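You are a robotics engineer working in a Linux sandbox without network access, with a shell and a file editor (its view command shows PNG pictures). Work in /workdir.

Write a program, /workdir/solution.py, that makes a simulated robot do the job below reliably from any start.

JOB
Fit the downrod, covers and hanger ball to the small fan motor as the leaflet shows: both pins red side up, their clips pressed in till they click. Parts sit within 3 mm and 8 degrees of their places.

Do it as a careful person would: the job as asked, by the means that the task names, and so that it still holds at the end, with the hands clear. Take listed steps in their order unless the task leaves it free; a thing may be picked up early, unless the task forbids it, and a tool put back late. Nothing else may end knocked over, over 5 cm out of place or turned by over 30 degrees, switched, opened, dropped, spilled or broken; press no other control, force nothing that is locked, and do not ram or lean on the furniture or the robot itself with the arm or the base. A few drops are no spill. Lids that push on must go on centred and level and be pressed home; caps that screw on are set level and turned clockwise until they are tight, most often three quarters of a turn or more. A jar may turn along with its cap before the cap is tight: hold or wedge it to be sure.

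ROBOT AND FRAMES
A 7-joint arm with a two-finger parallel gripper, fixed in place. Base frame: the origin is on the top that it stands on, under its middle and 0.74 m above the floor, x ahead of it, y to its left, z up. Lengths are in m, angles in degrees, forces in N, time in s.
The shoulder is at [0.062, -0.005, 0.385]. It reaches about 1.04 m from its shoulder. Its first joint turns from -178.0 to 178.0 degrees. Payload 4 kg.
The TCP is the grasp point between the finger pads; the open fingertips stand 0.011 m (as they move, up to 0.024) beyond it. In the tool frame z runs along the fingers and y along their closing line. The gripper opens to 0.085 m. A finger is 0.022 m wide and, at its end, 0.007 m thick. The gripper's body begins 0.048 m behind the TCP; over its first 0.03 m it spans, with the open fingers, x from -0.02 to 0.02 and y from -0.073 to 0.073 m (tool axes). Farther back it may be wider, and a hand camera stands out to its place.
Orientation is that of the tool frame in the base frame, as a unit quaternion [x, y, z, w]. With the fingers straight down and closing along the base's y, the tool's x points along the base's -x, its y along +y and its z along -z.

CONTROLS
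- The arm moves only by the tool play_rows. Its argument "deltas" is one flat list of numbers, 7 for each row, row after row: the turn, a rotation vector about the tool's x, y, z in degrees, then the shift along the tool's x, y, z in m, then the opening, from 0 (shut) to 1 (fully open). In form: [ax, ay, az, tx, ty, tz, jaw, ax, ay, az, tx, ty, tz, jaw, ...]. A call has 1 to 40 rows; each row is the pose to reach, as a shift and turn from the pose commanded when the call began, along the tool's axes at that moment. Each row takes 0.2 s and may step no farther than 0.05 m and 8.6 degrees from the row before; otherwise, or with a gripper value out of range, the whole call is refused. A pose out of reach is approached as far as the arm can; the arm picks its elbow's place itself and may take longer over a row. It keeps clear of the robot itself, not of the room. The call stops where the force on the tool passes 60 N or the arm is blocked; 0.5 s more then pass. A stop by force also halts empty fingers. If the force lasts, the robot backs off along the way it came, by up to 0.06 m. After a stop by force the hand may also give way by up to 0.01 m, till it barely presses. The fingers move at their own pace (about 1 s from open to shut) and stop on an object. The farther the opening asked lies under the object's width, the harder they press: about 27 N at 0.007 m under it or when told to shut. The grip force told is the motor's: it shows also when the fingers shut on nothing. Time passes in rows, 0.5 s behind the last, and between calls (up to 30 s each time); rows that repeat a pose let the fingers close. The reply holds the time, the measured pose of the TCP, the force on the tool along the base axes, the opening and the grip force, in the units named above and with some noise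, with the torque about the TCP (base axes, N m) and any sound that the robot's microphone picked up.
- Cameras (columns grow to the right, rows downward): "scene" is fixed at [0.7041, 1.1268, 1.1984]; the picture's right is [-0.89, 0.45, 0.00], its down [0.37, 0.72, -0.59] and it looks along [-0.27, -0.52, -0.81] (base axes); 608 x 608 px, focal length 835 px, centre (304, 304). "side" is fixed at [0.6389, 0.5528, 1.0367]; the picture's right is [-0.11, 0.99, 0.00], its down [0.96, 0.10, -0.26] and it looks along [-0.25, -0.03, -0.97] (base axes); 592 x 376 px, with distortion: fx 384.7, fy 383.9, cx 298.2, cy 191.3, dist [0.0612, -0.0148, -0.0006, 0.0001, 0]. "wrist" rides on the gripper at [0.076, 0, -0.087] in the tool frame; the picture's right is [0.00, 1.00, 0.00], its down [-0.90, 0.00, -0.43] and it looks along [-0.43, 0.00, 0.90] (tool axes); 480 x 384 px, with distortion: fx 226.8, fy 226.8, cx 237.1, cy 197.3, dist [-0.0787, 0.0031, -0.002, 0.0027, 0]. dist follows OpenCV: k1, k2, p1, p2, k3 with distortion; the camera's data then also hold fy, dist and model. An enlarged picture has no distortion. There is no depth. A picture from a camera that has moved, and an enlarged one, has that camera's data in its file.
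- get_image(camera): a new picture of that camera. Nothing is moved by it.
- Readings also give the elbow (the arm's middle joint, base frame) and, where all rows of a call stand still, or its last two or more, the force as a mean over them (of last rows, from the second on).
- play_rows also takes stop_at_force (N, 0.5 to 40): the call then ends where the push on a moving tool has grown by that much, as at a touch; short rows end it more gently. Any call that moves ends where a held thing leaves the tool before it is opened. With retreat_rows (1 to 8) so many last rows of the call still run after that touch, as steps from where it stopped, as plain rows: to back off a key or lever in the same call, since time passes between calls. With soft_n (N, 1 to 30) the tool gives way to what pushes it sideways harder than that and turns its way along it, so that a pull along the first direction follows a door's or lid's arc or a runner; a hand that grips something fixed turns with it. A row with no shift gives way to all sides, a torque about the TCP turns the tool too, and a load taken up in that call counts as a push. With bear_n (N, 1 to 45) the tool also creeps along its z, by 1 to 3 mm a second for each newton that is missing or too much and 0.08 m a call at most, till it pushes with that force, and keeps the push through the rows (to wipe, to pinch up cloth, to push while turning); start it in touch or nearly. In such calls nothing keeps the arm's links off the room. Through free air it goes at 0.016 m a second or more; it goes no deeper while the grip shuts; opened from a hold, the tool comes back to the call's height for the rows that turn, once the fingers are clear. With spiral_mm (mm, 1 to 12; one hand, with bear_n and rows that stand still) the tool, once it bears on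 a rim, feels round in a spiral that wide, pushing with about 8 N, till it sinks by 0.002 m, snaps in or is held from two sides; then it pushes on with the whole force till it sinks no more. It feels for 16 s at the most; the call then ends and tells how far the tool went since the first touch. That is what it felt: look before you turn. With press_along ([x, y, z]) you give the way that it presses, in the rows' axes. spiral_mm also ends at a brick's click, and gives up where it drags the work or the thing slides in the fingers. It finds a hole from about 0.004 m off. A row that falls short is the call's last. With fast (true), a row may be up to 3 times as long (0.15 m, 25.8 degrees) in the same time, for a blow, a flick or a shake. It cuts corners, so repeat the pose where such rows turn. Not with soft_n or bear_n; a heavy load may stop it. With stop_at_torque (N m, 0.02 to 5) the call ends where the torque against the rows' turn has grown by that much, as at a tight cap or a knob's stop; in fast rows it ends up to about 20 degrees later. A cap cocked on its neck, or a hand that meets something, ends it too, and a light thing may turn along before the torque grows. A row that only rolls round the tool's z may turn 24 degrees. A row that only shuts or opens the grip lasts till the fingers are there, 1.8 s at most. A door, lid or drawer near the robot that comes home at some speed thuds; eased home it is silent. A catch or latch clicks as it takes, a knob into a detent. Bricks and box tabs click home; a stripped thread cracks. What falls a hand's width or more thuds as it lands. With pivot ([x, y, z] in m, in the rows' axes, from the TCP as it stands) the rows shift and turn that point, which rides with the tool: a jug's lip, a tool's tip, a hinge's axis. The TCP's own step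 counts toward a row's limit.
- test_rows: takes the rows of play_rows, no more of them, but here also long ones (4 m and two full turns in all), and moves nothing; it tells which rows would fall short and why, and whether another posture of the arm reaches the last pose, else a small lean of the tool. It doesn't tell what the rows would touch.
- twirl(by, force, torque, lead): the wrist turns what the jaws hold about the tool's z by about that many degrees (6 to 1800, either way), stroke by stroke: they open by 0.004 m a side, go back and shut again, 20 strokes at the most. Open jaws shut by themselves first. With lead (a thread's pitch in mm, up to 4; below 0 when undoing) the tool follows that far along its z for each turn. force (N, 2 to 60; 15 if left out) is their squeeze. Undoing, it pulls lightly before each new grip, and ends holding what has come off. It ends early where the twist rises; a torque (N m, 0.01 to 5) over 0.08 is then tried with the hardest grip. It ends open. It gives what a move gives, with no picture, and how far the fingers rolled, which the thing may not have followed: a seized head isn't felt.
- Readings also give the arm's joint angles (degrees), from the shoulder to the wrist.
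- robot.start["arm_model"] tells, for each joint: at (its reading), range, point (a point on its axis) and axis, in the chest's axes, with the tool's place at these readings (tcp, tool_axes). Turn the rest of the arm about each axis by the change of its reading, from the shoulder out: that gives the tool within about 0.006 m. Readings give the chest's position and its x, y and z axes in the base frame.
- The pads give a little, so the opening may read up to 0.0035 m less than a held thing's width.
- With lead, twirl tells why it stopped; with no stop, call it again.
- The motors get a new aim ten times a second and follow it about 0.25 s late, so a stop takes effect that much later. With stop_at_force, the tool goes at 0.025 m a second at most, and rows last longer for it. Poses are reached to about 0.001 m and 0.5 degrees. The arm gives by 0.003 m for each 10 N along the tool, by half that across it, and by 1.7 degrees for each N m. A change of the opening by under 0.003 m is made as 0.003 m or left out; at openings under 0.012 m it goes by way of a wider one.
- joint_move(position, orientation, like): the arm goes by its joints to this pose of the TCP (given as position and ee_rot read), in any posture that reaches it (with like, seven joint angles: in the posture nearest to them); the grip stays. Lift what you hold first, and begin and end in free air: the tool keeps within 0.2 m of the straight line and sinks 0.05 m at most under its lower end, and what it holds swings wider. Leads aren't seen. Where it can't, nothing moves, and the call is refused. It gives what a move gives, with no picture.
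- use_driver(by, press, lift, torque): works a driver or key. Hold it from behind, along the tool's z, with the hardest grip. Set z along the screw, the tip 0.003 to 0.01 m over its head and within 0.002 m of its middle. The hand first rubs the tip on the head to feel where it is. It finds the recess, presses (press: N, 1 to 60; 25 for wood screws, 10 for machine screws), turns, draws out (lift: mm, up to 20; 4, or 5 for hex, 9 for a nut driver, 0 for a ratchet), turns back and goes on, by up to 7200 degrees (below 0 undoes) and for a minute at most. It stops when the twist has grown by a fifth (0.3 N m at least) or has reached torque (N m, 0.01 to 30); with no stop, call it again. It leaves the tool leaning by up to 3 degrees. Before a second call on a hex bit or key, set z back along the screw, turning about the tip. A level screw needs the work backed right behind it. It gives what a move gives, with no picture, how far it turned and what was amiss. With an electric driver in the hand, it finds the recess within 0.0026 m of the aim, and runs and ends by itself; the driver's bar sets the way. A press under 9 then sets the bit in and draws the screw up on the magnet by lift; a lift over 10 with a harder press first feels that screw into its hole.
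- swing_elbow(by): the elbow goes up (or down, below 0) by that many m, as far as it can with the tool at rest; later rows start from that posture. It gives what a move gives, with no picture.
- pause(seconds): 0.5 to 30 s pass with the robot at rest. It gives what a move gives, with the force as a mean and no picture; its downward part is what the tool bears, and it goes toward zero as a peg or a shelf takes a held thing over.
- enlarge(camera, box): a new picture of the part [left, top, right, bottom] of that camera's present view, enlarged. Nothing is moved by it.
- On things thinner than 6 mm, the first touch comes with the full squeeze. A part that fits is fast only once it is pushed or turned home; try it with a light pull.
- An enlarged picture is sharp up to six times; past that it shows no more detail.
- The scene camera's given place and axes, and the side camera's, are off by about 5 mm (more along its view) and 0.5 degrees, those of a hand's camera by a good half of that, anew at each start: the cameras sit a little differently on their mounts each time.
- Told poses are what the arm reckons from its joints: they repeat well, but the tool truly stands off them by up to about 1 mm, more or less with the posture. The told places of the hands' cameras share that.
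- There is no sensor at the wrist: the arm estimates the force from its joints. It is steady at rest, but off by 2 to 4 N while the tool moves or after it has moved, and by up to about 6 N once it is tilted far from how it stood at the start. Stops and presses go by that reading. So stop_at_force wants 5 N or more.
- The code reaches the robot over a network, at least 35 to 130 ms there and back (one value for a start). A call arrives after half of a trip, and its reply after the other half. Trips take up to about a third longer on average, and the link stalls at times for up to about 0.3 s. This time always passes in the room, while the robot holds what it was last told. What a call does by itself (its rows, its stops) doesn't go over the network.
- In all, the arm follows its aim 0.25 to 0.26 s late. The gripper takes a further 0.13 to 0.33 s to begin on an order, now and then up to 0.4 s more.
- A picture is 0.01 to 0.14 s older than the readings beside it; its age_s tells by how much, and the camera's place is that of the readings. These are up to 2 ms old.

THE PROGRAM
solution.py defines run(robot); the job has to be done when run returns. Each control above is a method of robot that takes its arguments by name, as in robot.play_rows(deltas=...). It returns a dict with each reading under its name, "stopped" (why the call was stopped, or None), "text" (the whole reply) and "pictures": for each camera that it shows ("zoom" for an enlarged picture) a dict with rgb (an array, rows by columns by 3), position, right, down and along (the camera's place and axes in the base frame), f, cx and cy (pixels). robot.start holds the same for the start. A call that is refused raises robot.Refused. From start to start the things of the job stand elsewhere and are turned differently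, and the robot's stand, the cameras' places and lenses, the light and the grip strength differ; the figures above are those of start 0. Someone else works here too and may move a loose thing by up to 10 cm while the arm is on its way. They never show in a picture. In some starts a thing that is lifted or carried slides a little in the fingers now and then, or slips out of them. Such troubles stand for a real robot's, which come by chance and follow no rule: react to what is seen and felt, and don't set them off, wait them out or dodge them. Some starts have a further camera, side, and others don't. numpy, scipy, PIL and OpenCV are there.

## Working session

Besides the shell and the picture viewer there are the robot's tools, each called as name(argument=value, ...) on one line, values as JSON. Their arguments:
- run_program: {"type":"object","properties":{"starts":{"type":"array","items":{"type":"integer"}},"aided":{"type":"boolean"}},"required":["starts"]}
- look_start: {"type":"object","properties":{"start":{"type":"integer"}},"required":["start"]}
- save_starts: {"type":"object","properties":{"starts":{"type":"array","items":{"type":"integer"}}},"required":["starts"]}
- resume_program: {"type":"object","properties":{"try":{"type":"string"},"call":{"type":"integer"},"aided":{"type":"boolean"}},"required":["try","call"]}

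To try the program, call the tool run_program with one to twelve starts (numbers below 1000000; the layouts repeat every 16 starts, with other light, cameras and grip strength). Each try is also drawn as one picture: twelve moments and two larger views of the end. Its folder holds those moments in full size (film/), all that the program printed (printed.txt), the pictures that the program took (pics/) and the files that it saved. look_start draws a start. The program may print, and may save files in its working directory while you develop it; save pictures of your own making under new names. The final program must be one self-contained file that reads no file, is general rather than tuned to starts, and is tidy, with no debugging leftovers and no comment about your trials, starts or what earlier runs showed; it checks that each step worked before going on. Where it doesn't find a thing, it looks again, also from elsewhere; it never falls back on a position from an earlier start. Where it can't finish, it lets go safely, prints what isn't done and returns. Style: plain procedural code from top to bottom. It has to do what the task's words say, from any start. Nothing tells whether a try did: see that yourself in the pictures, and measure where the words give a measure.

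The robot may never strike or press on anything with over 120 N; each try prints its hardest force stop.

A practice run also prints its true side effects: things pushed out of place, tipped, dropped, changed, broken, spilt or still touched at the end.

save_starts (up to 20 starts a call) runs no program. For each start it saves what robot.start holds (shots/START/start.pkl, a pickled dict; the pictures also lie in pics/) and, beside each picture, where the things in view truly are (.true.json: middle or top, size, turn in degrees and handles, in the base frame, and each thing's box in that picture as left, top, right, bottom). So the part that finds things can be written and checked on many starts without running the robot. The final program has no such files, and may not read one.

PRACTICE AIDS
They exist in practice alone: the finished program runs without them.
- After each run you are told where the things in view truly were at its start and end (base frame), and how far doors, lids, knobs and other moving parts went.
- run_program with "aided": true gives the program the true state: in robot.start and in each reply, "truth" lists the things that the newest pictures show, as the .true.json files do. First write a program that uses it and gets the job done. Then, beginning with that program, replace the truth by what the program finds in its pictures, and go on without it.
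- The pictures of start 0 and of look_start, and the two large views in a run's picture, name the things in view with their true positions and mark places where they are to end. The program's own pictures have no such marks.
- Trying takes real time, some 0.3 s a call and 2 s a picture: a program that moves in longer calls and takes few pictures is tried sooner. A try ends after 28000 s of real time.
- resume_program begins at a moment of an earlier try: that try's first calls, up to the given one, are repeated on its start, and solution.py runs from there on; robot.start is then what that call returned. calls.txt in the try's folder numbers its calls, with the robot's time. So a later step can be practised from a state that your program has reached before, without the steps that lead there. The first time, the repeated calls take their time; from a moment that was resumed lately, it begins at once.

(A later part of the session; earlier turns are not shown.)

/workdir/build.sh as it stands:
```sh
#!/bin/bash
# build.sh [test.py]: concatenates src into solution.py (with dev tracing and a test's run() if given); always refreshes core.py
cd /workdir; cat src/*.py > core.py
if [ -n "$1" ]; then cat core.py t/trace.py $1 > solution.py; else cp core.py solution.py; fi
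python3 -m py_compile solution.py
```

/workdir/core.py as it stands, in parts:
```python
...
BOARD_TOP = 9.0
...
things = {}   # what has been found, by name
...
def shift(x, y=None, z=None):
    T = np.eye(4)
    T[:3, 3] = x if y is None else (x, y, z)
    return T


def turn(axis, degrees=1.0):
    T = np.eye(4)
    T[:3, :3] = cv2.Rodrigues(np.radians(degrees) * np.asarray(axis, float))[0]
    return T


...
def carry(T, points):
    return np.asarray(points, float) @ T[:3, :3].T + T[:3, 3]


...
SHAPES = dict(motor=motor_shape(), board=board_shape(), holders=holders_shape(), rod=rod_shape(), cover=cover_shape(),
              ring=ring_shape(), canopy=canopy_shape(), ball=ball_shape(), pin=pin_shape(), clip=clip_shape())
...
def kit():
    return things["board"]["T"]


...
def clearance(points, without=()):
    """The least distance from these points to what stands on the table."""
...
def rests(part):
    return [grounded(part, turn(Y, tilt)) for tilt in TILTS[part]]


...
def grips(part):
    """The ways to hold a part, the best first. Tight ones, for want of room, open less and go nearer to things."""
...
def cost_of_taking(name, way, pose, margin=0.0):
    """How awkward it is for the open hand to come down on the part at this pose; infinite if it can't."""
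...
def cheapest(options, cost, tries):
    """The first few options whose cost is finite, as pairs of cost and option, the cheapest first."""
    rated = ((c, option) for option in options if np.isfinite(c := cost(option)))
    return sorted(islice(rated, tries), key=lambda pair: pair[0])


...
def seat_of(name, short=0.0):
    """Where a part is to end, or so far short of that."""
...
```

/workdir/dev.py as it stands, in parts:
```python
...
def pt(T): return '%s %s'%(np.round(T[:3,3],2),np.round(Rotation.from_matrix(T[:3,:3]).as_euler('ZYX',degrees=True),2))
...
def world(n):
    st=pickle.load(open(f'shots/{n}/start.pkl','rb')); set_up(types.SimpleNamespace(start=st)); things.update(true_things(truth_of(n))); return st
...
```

```bash
cd /workdir && cat src/g_find.py src/f_kit.py; cat dev.py
```

```text
# ---------------------------------------------------------------- measuring parts

SEEN = 0.55   # the agreement from which a part counts as seen


def tool_now():
    return rig["tool"] @ rig["drift"]


def pose_of(name):
    return tool_now() @ things[name]["T"] if things[name]["held"] else things[name]["T"]


def middle_of(name):
    return carry(pose_of(name), things[name]["shape"]["bound"][0])


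def bystanders(but=None):
    """What may stand between a camera and a part."""
    return [thing for name, thing in things.items() if name != but and not thing.get("lost")]


def share_in_sight(view, name):
    return len(outline(view, things[name], bystanders())[0]) / len(things[name]["shape"]["lines"])


def both_cameras(point, size):
    wrist, scene = close_up("wrist", point, size), close_up("scene", point, size)
    scene["drift"] = wrist["drift"]
    return [wrist, scene]


def frame_size(shape):
    return 2.3 * shape["bound"][1] + 20


def doubt_resting(body, spread):
    """Doubts a pose along and about the base's axes through the middle of the part."""
    return doubt(body, spread, inverse(body["T"]) @ shift(carry(body["T"], body["shape"]["bound"][0])))


def agreement(found):
    """The share of an outline that lies on edges, over several views, each counted by how much of it it shows.

    A view that agrees counts for more than one that doesn't, since something unknown may stand in that one's way."""
    weights = np.minimum(found[:, 1], 0.3) * (0.3 + found[:, 0])
    return float(found[:, 0] @ weights / max(weights.sum(), 0.15))


def best_fit(views, bodies, free, others, searches, enough=0.75):
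    """Fits the free bodies, the drift and the scene camera to pairs of views, searching wider while a body sits badly.

    Changes nothing; returns the first body's agreement, and each unknown with its fitted pose."""
    unknowns = [*free, views[1]["lens"], *(view["drift"] for view in views[::2])]
    start, best = [u["T"] for u in unknowns], None
    for search in searches:
        found = fit([(view, body) for body in bodies for view in views], unknowns, search, others)
        quality = [agreement(rows) for rows in found.reshape(len(bodies), len(views), 2)]
        if best is None or sum(quality) > sum(best[0]) + 0.03:
            best = quality, [(u, u["T"]) for u in unknowns]
        for u, T in zip(unknowns, start):
            u["T"] = T
        if min(best[0]) > enough:
            break
    return best[0][0], best[1]


def observe(views, free, fixed=()):
    """Refits the free things to the views, and the arm's drift by the fixed ones.

    Returns the agreement of the first of the free things; if that one is not seen, nothing is changed."""
    bodies = [things[name] for name in (*free, *fixed)]
    quality, fitted = best_fit(views, bodies, bodies[:len(free)], bystanders(), (0, 4, 12))
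    if quality > SEEN:
        for unknown, T in fitted:
            unknown["T"] = T
        rig["drift"] = views[0]["drift"]["T"]
    return quality


def match(view, part, body, points, tangents, reach):
    """Slides an outline and the part's colours over the picture by up to reach mm. Returns the best score and its shift."""
    steps = int(reach * pixels_per_mm(view, body))
    scores = shift_scores(view, body, *pixels_and_normals(view, body, points, tangents), steps)
    colours = patches(part, placed(body, view), eye_pose(view)[:3, 3])
    for colour, probes in colours:
        weight = 0.35 if colour == "other" else 0.6
        scores *= 1 - weight + weight * slide([colour_maps(view)[colour]] * len(probes), project(view, probes), steps)
    _, score, _, jump = cv2.minMaxLoc(scores)
    telling = part != "pin" or any(colour == "red" for colour, _ in colours)
    return score * (1.0 if telling else 0.75), np.subtract(jump, steps)


def tint(views, part, body, others):
    """How well the colours at a part's place match its own, in the views that show them."""
    matches = {}
    for view in views:
        for colour, probes in patches(part, placed(body, view), eye_pose(view)[:3, 3]):
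            probes = probes[in_sight(view, probes, others)]
            if len(probes):
                matches.setdefault(colour, []).append(sample(colour_maps(view)[colour], project(view, probes)[None]).mean())
    return float(np.mean([np.mean(values) for values in matches.values()] or [1.0]))


def redness(views, pin):
    """How red the place of a pin's red face is, in the view that shows it best, if only as a sliver."""
    probes = np.array([circle(2, z, 4)[:, :3] + 5.5 * X for z in (6.8, 7.2, 7.6)])
    facing = [view for view in views if unit(carry(inverse(placed(pin, view)), eye_pose(view)[:3, 3]))[2] > 0.03]
    return max((sample(colour_maps(view)["red"], project(view, carry(placed(pin, view), probes))).mean(axis=1).max()
                for view in facing), default=0.0)


def likeliest(views, name, guesses, resting=False):
    """Fits the most promising of these guesses at a part. Returns the best one's agreement, its likeness and itself.

    The likeness goes by the colours and, for a part that rests on the floor, by whether it touches that."""
    part, others, rated = kind(name), bystanders(name), []

    def promise(body):
        outlines = [(view, *outline(view, body, others)) for view in views]
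        return sum(match(view, part, body, points[::2], tangents[::2], 4)[0] for view, points, tangents in outlines if len(points) > 24)

    for body in sorted(guesses, key=promise, reverse=True)[:5]:
        quality, fitted = best_fit(views, [body], [body], others, (0, 5), enough=0.9)
        body["T"] = fitted[0][1]
        flipped = dict(body, T=body["T"] @ turn(X, 180))
        if part == "pin" and redness(views, flipped) > max(0.3, redness(views, body)):
            body = flipped
        afloat = np.clip(abs(floor_distance(part, body["T"])) - 2, 0, 4) if resting else 0
        rated.append((quality, (0.4 + 0.6 * tint(views, part, body, others)) * (1 - 0.06 * afloat), body))
    return max(rated, key=lambda rating: rating[0] * rating[1])


# ---------------------------------------------------------------- finding the parts

def attitudes(part, fallen):
    """For each way that a part may rest, its poses turned about the vertical."""
    found = []
    for rest in rests(part)[:None if fallen else 1]:
        upright, large = abs(rest[2, 2]) > 0.999, SHAPES[part]["bound"][1] > 50
        step = 360 if upright and part not in ("ball", "clip") else 5 if large else 12
        rolls = (0, 90, 180, 270) if part == "pin" and rest[2, 2] > 0.9 else (0,)
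        found.append([turn(Z, yaw) @ rest @ turn(X, roll) for yaw in range(0, 180 if upright and part != "clip" else 360, step) for roll in rolls])
    return found


def scan(view, part, spots, poses, reach):
    """Slides the part in each pose over the picture, up to reach mm from each spot. Returns pairs of score and pose."""
    shape, eye, found = SHAPES[part], eye_pose(view)[:3, 3], []
    for spot, pose in product(spots, poses):
        body = dict(T=shift(spot) @ pose, shape=shape, held=False)
        points, tangents = edges_from(shape, carry(inverse(body["T"]), eye))
        chosen = np.linspace(0, len(points) - 1, 130).astype(int)
        chosen = chosen[~hidden(carry(body["T"], points[chosen]), eye, shape, body["T"])]
        score, jump = match(view, part, body, points[chosen], tangents[chosen], reach)
        middle = carry(body["T"], shape["bound"][0])
        found.append((score, shift(on_plane(view, project(view, middle) + jump, middle[2]) - middle) @ body["T"]))
    return found


def best_first(found, least):
    return [T for score, T in sorted(found, key=lambda pair: -pair[0]) if score > least]


def sweep(view, part, fallen):
    """Scans all of the board and the table round it that the view shows. Returns poses, the likeliest first."""
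    found = []
    for poses in attitudes(part, fallen):
        pitch = np.clip(2600 / carry(poses[0], SHAPES[part]["skin"])[:, 2].max(), 25, 130)
        spots = carry(kit(), [(x + pitch / 2, y + pitch / 2, BOARD_TOP) for x in np.arange(-450, 450, pitch)
                              for y in np.arange(-225, 165, pitch)])
        found += scan(view, part, spots[in_picture(view, project(view, spots), -pitch / 3)], poses, 0.6 * pitch)
    return best_first(found, 0.25)


def variants(part, T, eye):
    """Guesses at a part that is seen at about T: turned about its axis and, at the board's edge, tilted."""
    shape = SHAPES[part]
    middle = carry(T, shape["bound"][0])
    edge = np.abs(carry(inverse(kit()), middle)[:2] - SHAPES["board"]["bound"][0][:2]) - [360, 160]
    astride = bool(abs(edge.max()) < shape["bound"][1])
    if part == "pin":
        tilts = [turn(np.cross(Z, T[:3, 0]), tilt) for tilt in (0, -6, -12, 9, 17, 24)]
        spins = [turn(X, roll) for roll in (0, 90, 180, 270)]
    else:
        tilts = [turn(kit()[:3, 1 - np.argmax(edge)], tilt) for tilt in (0, 12, -12)]
        spins = [turn(Z, spin) for spin in (range(0, 180, 15) if part in ("rod", "ball") else (0,))]
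    guesses = []
    for (tilt, on_table), spin in product([(tilts[0], True)] * astride + [(tilt, False) for tilt in tilts[:9 if astride else 1]], spins):
        pose = turned_about(T @ spin, middle, tilt)
        for _ in range(4):
            gap = carry(pose, shape["skin"])[:, 2].min() if on_table else floor_distance(part, pose)
            pose = shift((middle - eye) * gap / (eye[2] - middle[2])) @ pose
        guesses.append(doubt_resting(dict(T=pose, shape=shape, held=False), [3, 3, 2, *[5 if astride else 2] * 2, 8]))
    return guesses


def recognise(name, T, fallen=None):
    """Looks closely for a part at T or, if told whether it may have fallen, in any pose there. Returns whether it is found."""
    part, shape = kind(name), SHAPES[kind(name)]
    middle = carry(T, shape["bound"][0])
    views = both_cameras(middle, frame_size(shape) + 15)
    guesses = [doubt_resting(dict(T=T, shape=shape, held=False), [3, 3, 2, 2, 2, 8])]
    if fallen is not None:
        poses = [pose for poses in attitudes(part, fallen) for pose in poses]
        rough = best_first(scan(views[0], part, [[*middle[:2], BOARD_TOP]], poses, 20), 0.15)[:4]
        guesses = [guess for pose in rough for guess in variants(part, pose, eye_pose(views[0])[:3, 3])]
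    if not guesses:
        return False
    quality, likeness, body = likeliest(views, name, guesses, resting=fallen is not None)
    if part == "pin":   # the gleam along its shank passes for an edge
        nudged = [turned_about(body["T"], body["T"][:3, 3], turn(Z, yaw)) for yaw in np.linspace(-7, 7, 5)]
        quality, likeness, body = likeliest(views, name, [doubt_resting(dict(body, T=T), [2, 2, 2, 3, 3, 4]) for T in nudged], True)
    alike = max(quality * likeness, quality - 0.3) > (0.78 if part == "clip" else 0.6)
    in_view = sum(len(outline(view, body, bystanders(name))[0]) for view in views) > 0.5 * len(shape["lines"])
    if found := alike and in_view and is_vacant(name, body["T"]):
        things[name] = dict(body, quality=quality)
    return found


def look_for(name, view, poses, fallen):
    """Looks at the part's holder and then at the first few different places of these poses. Returns whether it is found."""
    if any(recognise(name, T) for T in holder_poses(name)):
        return True
    tried = []
    for T in poses():
        middle = carry(T, SHAPES[kind(name)]["bound"][0])
        new = len(tried) < 4 and all(np.linalg.norm(middle - other) > 20 for other in tried)
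        if new and is_vacant(name, T) and len(in_sight(view, middle[None], bystanders(name))):
            tried.append(middle)
            if recognise(name, T, fallen):
                return True
    return False


def search(names, near=()):
    """Looks down on the table from one place after another, first over the given points, till the parts are found."""
    missing, fallen = list(names), len(near) > 0
    lookouts = [carry(inverse(kit()), point)[:2] for point in near]
    for x, y in lookouts + [(230, -50), (-230, -50), (0, -130), (330, -150), (-330, -150), (150, 60), (-150, 60)]:
        with suppress(Trouble):
            over(x, y)
            view = mosaic()
            swept = cache(lambda part: sweep(view, part, fallen))
            missing = [name for name in missing if not look_for(name, view, lambda: swept(kind(name)), fallen)]
        if not missing:
            return
    raise Impasse("not found: " + ", ".join(missing))


# ---------------------------------------------------------------- finding the kit

def kit_from_colour(views):
    """The pose at which the green board, with the motor standing on it, best matches the views."""
    pitch, axis = 6.0, np.arange(-1250.0, 1251.0, 6.0)
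    x, y = np.meshgrid(axis, axis)
    layers = []
    for height in (BOARD_TOP, 45.0):
        green = np.zeros(x.shape, np.float32)
        for view in views:
            pixels = project(view, np.dstack([x, y, np.full(x.shape, height)]))
            r, g, b = np.moveaxis(sample(view["rgb"], pixels).astype(np.float32) + 3, -1, 0)
            green += np.where((g > 1.12 * r) & (g > 1.18 * b), 1.0, -0.3) * in_picture(view, pixels) * (r + g + b > 15)
        layers.append(np.clip(green, -0.3, 1))
    u, v = np.meshgrid(*[np.arange(-75, 76) * pitch] * 2)
    motor = cv2.filter2D(layers[1], -1, -2 * (np.hypot(u, v) < 98).astype(np.float32))
    best = (-np.inf, None)
    for yaw in range(0, 360, 3):
        outside = SHAPES["board"]["distance"](carry(turn(Z, -yaw), np.dstack([u, v, np.full(u.shape, BOARD_TOP)])))
        pattern = np.where(outside <= 0, np.hypot(u, v) > 150, -1.5 * (outside < 40)).astype(np.float32)
        _, score, _, (column, row) = cv2.minMaxLoc(cv2.filter2D(layers[0], -1, pattern) + motor)
        if score > best[0]:
            best = score, shift(axis[column], axis[row], 0) @ turn(Z, yaw)
    return best[1]


def place_kit(T):
    for name in ("motor", "board", "holders"):
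        things[name] = estimate(T, [4, 4, 0.3, 0.03, 0.03, 0.5], SHAPES[name])


def outward(point):
    """The azimuth that points away from the robot."""
    return heading(point - rig["arm"]["points"][0])


def over(x, y):
    """Brings the wrist camera high over a point of the kit frame, with the fingers out of the way."""
    point = carry(kit(), [x, y, BOARD_TOP])
    look_from(point - 115 * turn(Z, outward(point))[:3, 0], outward(point), -10, 460)
    return point


def find_kit():
    """Finds the board and the motor on it; where the guess is not borne out, looks from further places."""
    views = [snapshot("scene"), snapshot("wrist")]
    for azimuth in (0, 50, -50, 100, -100):
        place_kit(kit_from_colour(views))
        board = doubt(things["board"], [30, 30, 0.3, 0.03, 0.03, 4])
        try:
            over(0, -30)
            views.append(snapshot("wrist"))
            found = fit([(views[-1], board)], [board, rig["lens"]["wrist"]], 40, [things["motor"]])[0, 0]
            if found > 0.5:
                return place_kit(board["T"])
        except Trouble:
            pass
        things.clear()
        travel(turn(Z, azimuth) @ shift(480, 0, 420) @ hand_turn(0, -20))
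        views.append(snapshot("wrist"))
    raise Trouble("the kit was not found")


def calibrate():
    """Measures how both cameras really sit, on the coupling and on the fingers."""
    motor, board, lens = things["motor"], things["board"], rig["lens"]
    coupling, pairs = carry(kit(), [0, 0, 105]), []
    set_jaws(50)
    for azimuth in (-80, 0, 80):
        T = shift(coupling + [0, 0, 80]) @ hand_turn(outward(coupling) + azimuth)
        glide(T) if pairs else travel(T)
        pairs.append((close_up("wrist", coupling, 90), motor))
    unknowns = [motor, lens["wrist"]] + [view["drift"] for view, _ in pairs]
    fit(pairs, unknowns, 15)
    for opening in (50, 14):
        set_jaws(opening)
        view = close_up("wrist", carry(rig["tool"], [6, 0, 0]), max(45, opening + 25))
        pairs.append((view, estimate(np.eye(4), [1] * 6, fingers_shape(view["width"]), held=True)))
    found = fit(pairs, unknowns, 2)
    if found[:, 0].min() < 0.6:
        raise Trouble("the motor's coupling was not recognised")
    place_kit(motor["T"])
    set_jaws(FULL_OPENING)


def calibrate_scene_camera():
    """Measures how the scene camera really stands, on the board and the coupling."""
    lens, motor = rig["lens"]["scene"], things["motor"]
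    pairs = [(snapshot("scene"), things["board"])]
    fit(pairs, [lens], 30, [motor])
    pairs.append((close_up("scene", carry(kit(), [0, 0, 105]), 90), motor))
    fit(pairs, [lens], 8, [motor])
    rely_on(lens, [0.7, 0.7, 1.5, 0.02, 0.02, 0.1])
import json,numpy as np,cv2
from PIL import Image
def load(path):
    c=json.load(open(path[:-4]+'.json')); c={k:(np.array(v) if isinstance(v,list) else v) for k,v in c.items()}
    c['rgb']=np.array(Image.open(path).convert('RGB')); return c
def pr(c,P):
    d=np.array(P)-c['position']; z=d@c['along']
    return np.stack([c['f']*(d@c['right'])/z+c['cx']-.5,c['f']*(d@c['down'])/z+c['cy']-.5],-1)
def rect(c,O,ex,ey,xr,yr,res=0.1,grid=5,shift=(0,0)):
    """rectified picture on a plane, mm grid"""
    xs=np.arange(xr[0],xr[1],res); ys=np.arange(yr[1],yr[0],-res)
    X,Y=np.meshgrid(xs,ys); P=np.array(O)+(X[...,None]*np.array(ex)+Y[...,None]*np.array(ey))/1000
    uv=(pr(c,P)+shift).astype(np.float32); im=cv2.remap(c['rgb'],uv[...,0],uv[...,1],cv2.INTER_CUBIC)
    ov=im.copy()
    for x in range(int(np.ceil(xr[0]/grid))*grid,int(xr[1]),grid):
        u=int(round((x-xr[0])/res)); cv2.line(ov,(u,0),(u,len(ys)),(0,255,255),1); 
    for y in range(int(np.ceil(yr[0]/grid))*grid,int(yr[1]),grid):
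        v=int(round((yr[1]-y)/res)); cv2.line(ov,(0,v),(len(xs),v),(0,255,255),1)
    im=cv2.addWeighted(im,.75,ov,.25,0)
    for x in range(int(np.ceil(xr[0]/grid))*grid,int(xr[1]),grid): cv2.putText(im,str(x),(int((x-xr[0])/res)+1,10),0,.35,(255,0,255))
    for y in range(int(np.ceil(yr[0]/grid))*grid,int(yr[1]),grid): cv2.putText(im,str(y),(0,int((yr[1]-y)/res)-1),0,.35,(255,0,255))
    return im
def tile(ims,cols,out):
    h=max(i.shape[0] for i in ims);w=max(i.shape[1] for i in ims)
    W=np.zeros((h*((len(ims)+cols-1)//cols),w*cols,3),np.uint8)
    for k,i in enumerate(ims): W[(k//cols)*h:(k//cols)*h+i.shape[0],(k%cols)*w:(k%cols)*w+i.shape[1]]=i
    Image.fromarray(W).save(out)
import pickle,core
from core import *
np.set_printoptions(precision=2,suppress=True,linewidth=200)
def lenses(): return dict(wrist=estimate(np.eye(4),[3,3,4,.3,.3,.3]),scene=estimate(np.eye(4),[5,5,10,.5,.5,.5]))
def view(run,n,lens=None):
    d=pickle.load(open(f'runs/{run}/view{n:03d}.pkl','rb')); p=d['picture']; p['rgb']=cv2.imdecode(p['rgb'],1)
    if lens is None:
        lens=lenses()
        for k in lens: lens[k]['T']=d['lens'][k]
    if 'arm' not in rig: set_up(types.SimpleNamespace(start=pickle.load(open('shots/0/start.pkl','rb'))))
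    if 'arm' in d: rig['arm']=d['arm']
    rig['joints']=d['joints'] if 'joints' in d else (postures(d['tool'],np.zeros(7)) or [np.zeros(7)])[0]
    rig.update(tool=d['tool'],width=d['width'],mount=d['mount'],lens=lens,drift=d.get('drift',np.eye(4)))
    v=make_view(p,d['camera']); v.update(id=n,things=d['things'],truth=d['truth'],call=d['call'],reading=d['tool']); return v
def draw(v,bodies=(),scale=1,others=(),text='',crop=None):
    im=cv2.resize(v['rgb'],None,fx=scale,fy=scale,interpolation=cv2.INTER_CUBIC if scale>1 else cv2.INTER_AREA)
    for b in bodies:
        P,T=outline(v,b,[o for o in others if o is not b])
        for u in (project(v,carry(placed(b,v),P))+.5)*scale-.5: im[min(int(round(u[1])),im.shape[0]-1),min(int(round(u[0])),im.shape[1]-1)]=(255,0,255)
    if crop: im=np.ascontiguousarray(im[int(crop[1]*scale):int(crop[3]*scale),int(crop[0]*scale):int(crop[2]*scale)])
    cv2.putText(im,f"{v.get('id','')} {text}",(2,12),0,.45,(0,255,255)); return im
def pt(T): return '%s %s'%(np.round(T[:3,3],2),np.round(Rotation.from_matrix(T[:3,:3]).as_euler('ZYX',degrees=True),2))
from scipy.spatial import cKDTree
from scipy.optimize import least_squares
def refine(pairs,unknowns,par,rebuild,reaches=(6,4,3,2),others=(),psig=2.0):
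    """joint fit of poses and shape parameters; rebuild(par) resets the bodies' shapes"""
    keys=list(par); p00=np.array([par[k] for k in keys],float)
    for reach in reaches:
        rebuild(par); obs=[]; pairs=[(v,b) for v,b in pairs if len(outline(v,b,[o for o in others if o is not b])[0])>3]
        for v,b in pairs:
            P,T=outline(v,b,[o for o in others if o is not b]); px,n=pixels_and_normals(v,b,P,T); o,c=nearest_edges(v,px,n,reach)
            obs.append((P,T,px+o[:,None]*n,n,np.sqrt(c)))
        T0=[u['T'].copy() for u in unknowns]; last=[None]
        def res(x):
            if last[0] is None or np.any(last[0]!=x[:len(keys)]):
                par.update(zip(keys,x)); rebuild(par); last[0]=x[:len(keys)].copy()
            out=[(x[:len(keys)]-p00)/psig]
            for i,u in enumerate(unknowns):
                d=x[len(keys)+6*i:][:6]; u['T']=T0[i]@shift(d[:3])@turn(d[3:]); E=inverse(u['prior'])@u['T']; out.append(np.r_[E[:3,3],turn_vector(E)]/u['spread'])
            for (v,b),(P,T,t,n,c) in zip(pairs,obs):
                Q,U=edges_from(b['shape'],carry(inverse(placed(b,v)),eye_pose(v)[:3,3]))
                j=cKDTree(np.c_[Q,3*U]).query(np.c_[P,3*T])[1]
                Q=Q[j]+U[j]*np.sum((P-Q[j])*U[j],1)[:,None]
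                r=np.sum((project(v,carry(placed(b,v),Q))-t)*n,1); s=0.4*reach
                out.append(c*r/np.sqrt(1+(r/s)**2))
            return np.concatenate(out)
        x=np.r_[[par[k] for k in keys],np.zeros(6*len(unknowns))]
        for it in range(3):
            r=res(x); J=np.array([(res(x+0.004*e)-r)/0.004 for e in np.eye(len(x))]).T
            d=np.linalg.lstsq(J,-r,rcond=None)[0]
            x=min((x+a*d for a in (0,.1,.3,.6,1)),key=lambda y:np.sum(res(y)**2))
        res(x)
    print({k:round(float(v),2) for k,v in par.items()},np.array([support(v,b,others) for v,b in pairs]))

import types,glob
def truth_of(n):
    tr={}
    for f in sorted(glob.glob(f'shots/{n}/pics/*.true.json')):
        for t in json.load(open(f))['things']: tr[(t['name'],tuple(t['centre']))]=t
    return list(tr.values())
def true_things(tr):
    out={}
    rod=[t for t in tr if 'short' in t['name']][0]
    K=shift(rod['centre'][0]*1000,rod['centre'][1]*1000,0)@turn(Z,rod['yaw']-25)@shift(-175,-65,0)
    for n in ('motor','board','holders'): out[n]=estimate(K,[1,1,.4,.05,.05,.3],SHAPES[n])
    k=0
    for t in tr:
        n=t['name'].split()[-1].replace('downrod','rod'); T=shift(np.array(t['centre'])*1000)@turn(Z,t['yaw'])
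        if n=='pin':
            k+=1; R=turn(Y,-t['tilt']) if t['tilt']<60 else turn(Y,-5)@turn(X,90)
            out['pin %d'%k]=estimate(T@R@shift(16,0,0),[1]*6,SHAPES['pin'])
        elif n in ('rod','cover','ring','canopy','ball'):
            if t['tilt']>2: T=shift(T[:3,3])@turn(K[:3,0],t['tilt'])
            out[n]=estimate(T@shift(0,0,-SHAPES[n]['bound'][0][2]),[1]*6,SHAPES[n])
    for i,(x,y) in enumerate(CLIP_BLOCKS): out['clip %d'%(i+1)]=estimate(K@shift(x,y-3.5,13.2)@turn(X,1.),[1]*6,SHAPES['clip'])
    return out
def world(n):
    st=pickle.load(open(f'shots/{n}/start.pkl','rb')); set_up(types.SimpleNamespace(start=st)); things.update(true_things(truth_of(n))); return st
def state(run,n):
    s=pickle.load(open(f'runs/{run}/state{n:03d}.pkl','rb')); rig.clear(); things.clear(); rig.update(s['rig'])
    for k,t in s['things'].items(): things[k]=dict(t,shape=SHAPES[k.split()[-1]])
```

```bash
cd /workdir && (WEAK=1 ROLL=-8 timeout 560 python3 -m t.mock 0 2 4 6 > v/mock_a.txt 2>&1 & timeout 560 python3 -m t.mock 1 3 5 7 9 > v/mock_b.txt 2>&1; wait); cat v/mock_a.txt v/mock_b.txt | cut -c1-200
```

```text
layout 0
    lower pin short   w 12 [18.61  0.   18.61] [  0.  18. 180.]
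    lower clip reach [-8.69 13.66 63.62] [  0.99  -3.88 165.72] cost 25
    ring held z 457 up -0.34 dq 82 [ 47  18  14 117  50 -36 -12]
    ring held z 457 up -0.34 dq 82 [ 87  15  22 123 -32  -1  24]
    ball stations 5
    upper clip reach [ 0.   13.8  64.15] [  0.     0.   165.76] cost 6
   least {'lower pin': (0.4, 'push', 'slide_home'), 'lower clip': (-0.4, 'set_jaws', 'sj'), 'ring': (0.6, 'push', 'slide_home'), 'upper pin': (0.4, 'push', 'slide_home'), 'upper clip': (-0.0, 'set_jaw
   bad [] cpu 164
layout 2
    lower clip reach [-8.69 13.66 63.62] [-179.01    3.88 -165.72] cost 19
    cover held z 468 up -0.43 dq 128 [-12   8   1 122  12   8 -14]
    ball stations 5
    upper clip reach [-0.   13.8  64.15] [-180.      0.   -165.76] cost 0
   least {'lower pin': (0.2, 'set_jaws', 'sj'), 'lower clip': (-0.4, 'set_jaws', 'sj'), 'ring': (0.6, 'push', 'slide_home'), 'upper pin': (0.4, 'push', 'slide_home'), 'upper clip': (-0.0, 'set_jaws', 
   bad [] cpu 132
layout 4
    lower clip reach [-8.69 13.66 63.62] [  0.99  -3.88 165.72] cost 25
    ball stations 5
    upper pin relay [  81.39 -155.83   16.51] [-85.   -6.6   0. ] makeshift w 11 [  5.5  -19.83  21.25] [ 90. -45. 180.]
    upper clip reach [ 0.   13.8  64.15] [  0.     0.   165.76] cost 6
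   least {'lower pin': (0.4, 'push', 'slide_home'), 'lower clip': (-0.4, 'set_jaws', 'sj'), 'ring': (0.6, 'push', 'slide_home'), 'upper pin': (0.4, 'push', 'slide_home'), 'upper clip': (-0.0, 'set_jaw
   bad [] cpu 138
layout 6
layout 1
    lower pin relay [  67.82 -150.22   16.51] [-140.    -6.6    0. ]  w 12 [ 0.98 -0.   21.27] [180.  12. 180.]
    ring held z 485 up -0.25 dq 107 [-35   9   9 130   0 -35   0]
    ring held z 485 up -0.25 dq 107 [-56  10   0 129 107 -37 -65]
    ball stations 5
   least {'lower pin': (0.4, 'push', 'slide_home'), 'lower clip': (-0.4, 'set_jaws', 'sj'), 'ring': (0.6, 'push', 'slide_home'), 'upper pin': (0.4, 'push', 'slide_home')}
   bad [] cpu 150
layout 3
    lower pin relay [  94.4  -146.72   16.51] [-25.   -6.6  -0. ] makeshift w 11 [  5.5  -12.93  25.36] [-90.  25. 180.]
    ball stations 5
   least {'lower pin': (0.4, 'push', 'slide_home'), 'lower clip': (-0.6, 'set_jaws', 'sj'), 'ring': (0.6, 'push', 'slide_home'), 'upper pin': (0.4, 'push', 'slide_home')}
   bad [] cpu 130
layout 5
    lower pin relay [  81.39 -155.83   16.51] [-85.   -6.6   0. ]  w 12 [11.5   0.   21.75] [  0.   0. 180.]
    ball stations 5
    upper pin relay [  84.13 -155.4    15.42] [-75.  -5.  90.]  w 14 [11.5  23.24 -0.  ] [ 0.  0. 90.]
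    upper pin relay [  91.24 -151.24   16.51] [-45.   -6.6   0. ] makeshift w 11 [ 5.5  21.25 19.83] [-90. -45. 180.]
   least {'lower pin': (0.4, 'push', 'slide_home'), 'lower clip': (-0.4, 'set_jaws', 'sj'), 'ring': (0.6, 'push', 'slide_home'), 'upper pin': (0.4, 'set_jaws', 'sj')}
   bad [] cpu 127
layout 7
```

```bash
cd /workdir && ps aux | grep -c "t.mock" ; grep -n "TABLE_EDGE\|CLIP_TOP" src/*.py | head; cat src/a_head.py | sed -n 1,60p
```

```text
1
src/a_head.py:20:TABLE_EDGE = -222.0
src/a_head.py:31:CLIP_TOP = np.array([0, 3.6, 41.2])    # the top of its loop
src/e_plan.py:91:    top = CLIP_PIVOT + np.linalg.norm(CLIP_TOP - CLIP_PIVOT) * Z
src/e_plan.py:200:    return min(y - TABLE_EDGE, np.hypot(x, y) - 80, 110)
src/h_fit.py:395:    for T in best_first(gains, 10) if carry(inverse(kit()), middle)[1] < TABLE_EDGE + 80 else []:
src/h_fit.py:689:    _, aside, up = carry(off_seat(name), CLIP_TOP) - CLIP_PIVOT
"""Fits the downrod, pins, clips, covers and hanger ball to the fan motor.

Lengths are in mm, angles in degrees, poses are 4 x 4 matrices in the base frame.
The kit frame has its origin on the table under the motor's axis, x along the
coupling's cross hole towards the downrod's holder and y towards the leaflet.
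Parts are measured by fitting their outlines to the edges in enlarged pictures.
"""
from contextlib import suppress
from functools import cache
from itertools import islice, product

import cv2
import numpy as np
from scipy.linalg import block_diag
from scipy.spatial.transform import Rotation

X, Y, Z = np.eye(3)
FULL_OPENING = 85.0
BOARD_TOP = 9.0
TABLE_EDGE = -222.0
ROD_HOLDER = (175, 65)
CLIP_BLOCKS = ((-145, -112), (-205, -112))
ROD_LENGTH = 152.0
LOWER_HOLE = 107.0     # height of the coupling's cross hole
BALL_HOLE = 32.0       # height of the ball's cross hole over its foot
SLEEVE = 16.0          # outer radius of the coupling and of the ball's neck
PIN_LENGTH = 43.2      # from the head to the tip
PIN_HOLE = 36.55       # from the head to the hole for the clip
WIRE = 1.4
CLIP_PIVOT = np.array([0, 0, 9.8])     # the point of a clip's straight leg that ends on the pin's axis
CLIP_TOP = np.array([0, 3.6, 41.2])    # the top of its loop
OVER_LOOSE_PARTS = 105.0

rig = {}      # the robot, its last reading, the pose last commanded, the cameras' corrections
things = {}   # what has been found, by name


class Trouble(Exception):
    """A step did not work."""


class Impasse(Trouble):
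    """Trying the step again would not help."""


# ---------------------------------------------------------------- poses

def unit(v):
    return v / np.maximum(np.linalg.norm(v, axis=-1, keepdims=True), 1e-9)


def shift(x, y=None, z=None):
    T = np.eye(4)
    T[:3, 3] = x if y is None else (x, y, z)
    return T


def turn(axis, degrees=1.0):
    T = np.eye(4)
    T[:3, :3] = cv2.Rodrigues(np.radians(degrees) * np.asarray(axis, float))[0]
```

```bash
cd /workdir && cat > t/duck.py <<'EOF'
import sys,time,core
from dev import *
rng=np.random.default_rng(int(sys.argv[1]))
for n in map(int,sys.argv[2:]):
    world(n)
    for a,b in (('pin 1','lower pin'),('pin 2','upper pin'),('clip 1','lower clip'),('clip 2','upper clip')): things[b]=things.pop(a)
    things['rod']['T']=seat_of('rod')
    cases=[(shift(101.8,-26,15.8)@turn(Z,62.6)@turn(Y,-6.6))]
    for k in range(3):
        az=rng.uniform(0,360); r=rng.uniform(85,115)
        cases.append(turn(Z,az)@shift(r,0,BOARD_TOP)@turn(Z,rng.uniform(0,360))@rests('pin')[0]@turn(X,rng.choice([0,90,180,270])))
    for T in cases:
        things['lower pin']['T']=kit()@T
        gap=clearance(carry(kit()@T,SHAPES['pin']['skin']),['lower pin','board','table'])
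        if gap<-1: continue
        t=time.process_time()
        ways = (dict(way, ducks=ducks) for ducks in (False, True) for way in grips('pin'))
        r=cheapest(ways, lambda way: cost_of_taking('lower pin', way, things['lower pin']["T"]), 12)
        print(n,pt(T),'gap %.1f'%gap,[(round(c),w['ducks'],w['width']) for c,w in r[:3]],'cpu %.0f'%(time.process_time()-t),flush=True)
EOF
(timeout 400 python3 -m t.duck 1 12 3 > v/d1.txt 2>&1 & timeout 400 python3 -m t.duck 2 0 6 > v/d2.txt 2>&1; wait); cat v/d1.txt v/d2.txt; cat src/b_shapes.py | sed -n 60,136p
```

```text
12 [101.8 -26.   15.8] [62.6 -6.6  0. ] gap -0.8 [(303, True, 11), (317, True, 11)] cpu 33
12 [-122.05  -21.62   16.51] [-123.85   -6.6   -90.  ] gap 4.8 [(11, False, 14.0), (15, False, 14.0), (17, False, 14.0)] cpu 8
3 [101.8 -26.   15.8] [62.6 -6.6  0. ] gap -0.8 [(289, True, 11), (335, True, 11)] cpu 33
0 [101.8 -26.   15.8] [62.6 -6.6  0. ] gap -0.8 [] cpu 25
0 [-82.65 -78.31  16.51] [-76.32  -6.6   -0.  ] gap 4.2 [(67, True, 11), (71, True, 11), (76, True, 11)] cpu 30
6 [101.8 -26.   15.8] [62.6 -6.6  0. ] gap -0.8 [] cpu 33
                distance=distance, solid=lambda points: distance(points) < -0.45,
                skin=np.vstack([circle(r, z, 12)[:, :3] for r, z in np.r_[profile, stroke(flat, 15)[:, :2]]]),
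                bound=(np.array([0, 0, (low + high) / 2]), np.hypot(radius, (high - low) / 2)))


def block_shape(blocks, lines=np.zeros((0, 6)), pitch=7.0):
    """A part made of blocks, each (x0, x1, y0, y1, z0, z1), with the edges that show."""
    spans = np.sort(np.asarray(blocks, float).reshape(-1, 3, 2), axis=2)
    skin = []
    for span in spans:
        grid = np.stack(np.meshgrid(*[np.linspace(a, b, int((b - a) / pitch) + 2) for a, b in span]), -1).reshape(-1, 3)
        skin.append(grid[np.any((grid == span[:, 0]) | (grid == span[:, 1]), axis=1)])
    low, high = spans[:, :, 0].min(axis=0), spans[:, :, 1].max(axis=0)

    def solid(points):
        inside, (x, y, z) = np.zeros(points.shape[:-1], bool), np.moveaxis(points, -1, 0)
        for (x0, x1), (y0, y1), (z0, z1) in spans + [0.45, -0.45]:
            inside |= (x > x0) & (x < x1) & (y > y0) & (y < y1) & (z > z0) & (z < z1)
        return inside

    return dict(lines=lines, solid=solid, skin=np.vstack(skin), bound=((low + high) / 2, np.linalg.norm(high - low) / 2),
                distance=lambda points: np.min([box_distance(points, s.mean(axis=1), np.ptp(s, axis=1) / 2) for s in spans], axis=0))


def edges_from(shape, eye):
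    """Points and tangents of a shape's edges and of its silhouette as seen from the eye."""
    rows = [shape["lines"]]
    if "flanks" in shape:
        e = carry(inverse(shape["axis"]), eye)
        r, z, _, dr, dz, _ = shape["flanks"].T
        cosine = (r + dr / dz * (e[2] - z)) / max(np.hypot(e[0], e[1]), 1e-6)
        r, z, dr, dz, cosine = (v[np.abs(cosine) < 0.97] for v in (r, z, dr, dz, cosine))
        for side in (-1, 1):
            a = np.arctan2(e[1], e[0]) + side * np.arccos(cosine)
            points = np.c_[r * np.cos(a), r * np.sin(a), z]
            normals = np.c_[dz * np.cos(a), dz * np.sin(a), -dr]
            rows.append(moved(shape["axis"], np.c_[points, unit(np.cross(normals, e - points))]))
    rows = np.vstack(rows)
    return rows[:, :3], rows[:, 3:]


def fingertip(width):
    """How far the fingertips stand beyond the TCP at this opening."""
    return float(np.sqrt(57.15 ** 2 - (width / 2 - 5.7) ** 2) - 32.4)


def hand_shape(width):
    width = round(2 * width) / 2
    if ("hand", width) not in rig:
        half, tip = width / 2, fingertip(width)
        blocks = [(-20, 20, -42, 42, -85, -48), (-39, 39, -39, 39, -190, -82), (-60, -37, -15, 15, -120, -79),
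                  (62, 98, -14, 14, -116, -80), (39, 62, -8, 8, -128, -100), (39, 77, -46, 46, -180, -135)]
        for s in (-1, 1):
            blocks += [(-11, 11, s * half, s * (half + 6.6), tip - 37.5, tip),
                       (-7, 7, s * (half + 6), s * (half + 13.3), tip - 44, tip - 5.5),
                       (-13, 13, s * (half + 2), s * (half + 31), tip - 56, tip - 43)]
            for k in (0.2, 0.5, 0.8):
                inner, outer, z = np.array([half + 4, half + 33, tip - 54]) * (1 - k) + k * np.array([7, 57 + 0.4 * half, -66])
                blocks += [(-19.5, 19.5, s * inner, s * (inner + 20), z - 9, z + 5), (-11, 11, s * inner, s * outer, z - 9, z + 5)]
        shape = block_shape(blocks, pitch=9.0)
        tips = [stroke([(-x, half + y, tip - z), (x, half + y, tip - z)], 2) for x, y, z in ((11, 6.6, 0), (7, 13.3, 5.5))]
        rig["hand", width] = dict(shape, skin=np.vstack([shape["skin"], both_sides(np.vstack(tips))[:, :3]]))
    return rig["hand", width]


def fingers_shape(width):
    """The edges of the fingers that the wrist camera sees."""
    half, tip, lines = width / 2 + 0.1, fingertip(width), []
    for s in (-1, 1):
        inner, outer = s * (half + 1.6), s * (half + 6.65)
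        lines += [stroke([(x, y, tip - 36.5), (x, y, tip - 4)]) for x, y in ((11, inner), (11, outer), (-11, s * half))]
        lines += [stroke([(x, inner, z), (x, outer, z)], 0.3)[2:-2] for x, z in ((11, tip - 37.45), (10.1, tip - 0.9))]
        lines.append(stroke([(6.8, s * (half + 13.7), tip - 30), (6.8, s * (half + 13.7), tip - 12)]))
        lines.append(stroke([(6.8, s * (half + 8), tip - 5.65), (6.8, s * (half + 10.5), tip - 5.65)], 0.3))
    return dict(hand_shape(width), lines=np.vstack(lines))
```

```bash
cd /workdir && python3 - <<'EOF'
import json
d={}
for n in (212,215,218,220,222): d[n]={"weak lower clip":1,"weak upper clip":1,"skip":["cover","ring","canopy"]}
for n in (224,225,226,227): d[n]={"weak lower clip":1,"weak upper clip":1}
json.dump(d,open('stress.json','w'))
EOF
./build.sh t/stress.py && cp -r src src_030; df -h /workdir | tail -1; du -sh runs
```

```text
/dev/vda        252G   19G   63G  23% /
17G	runs
```

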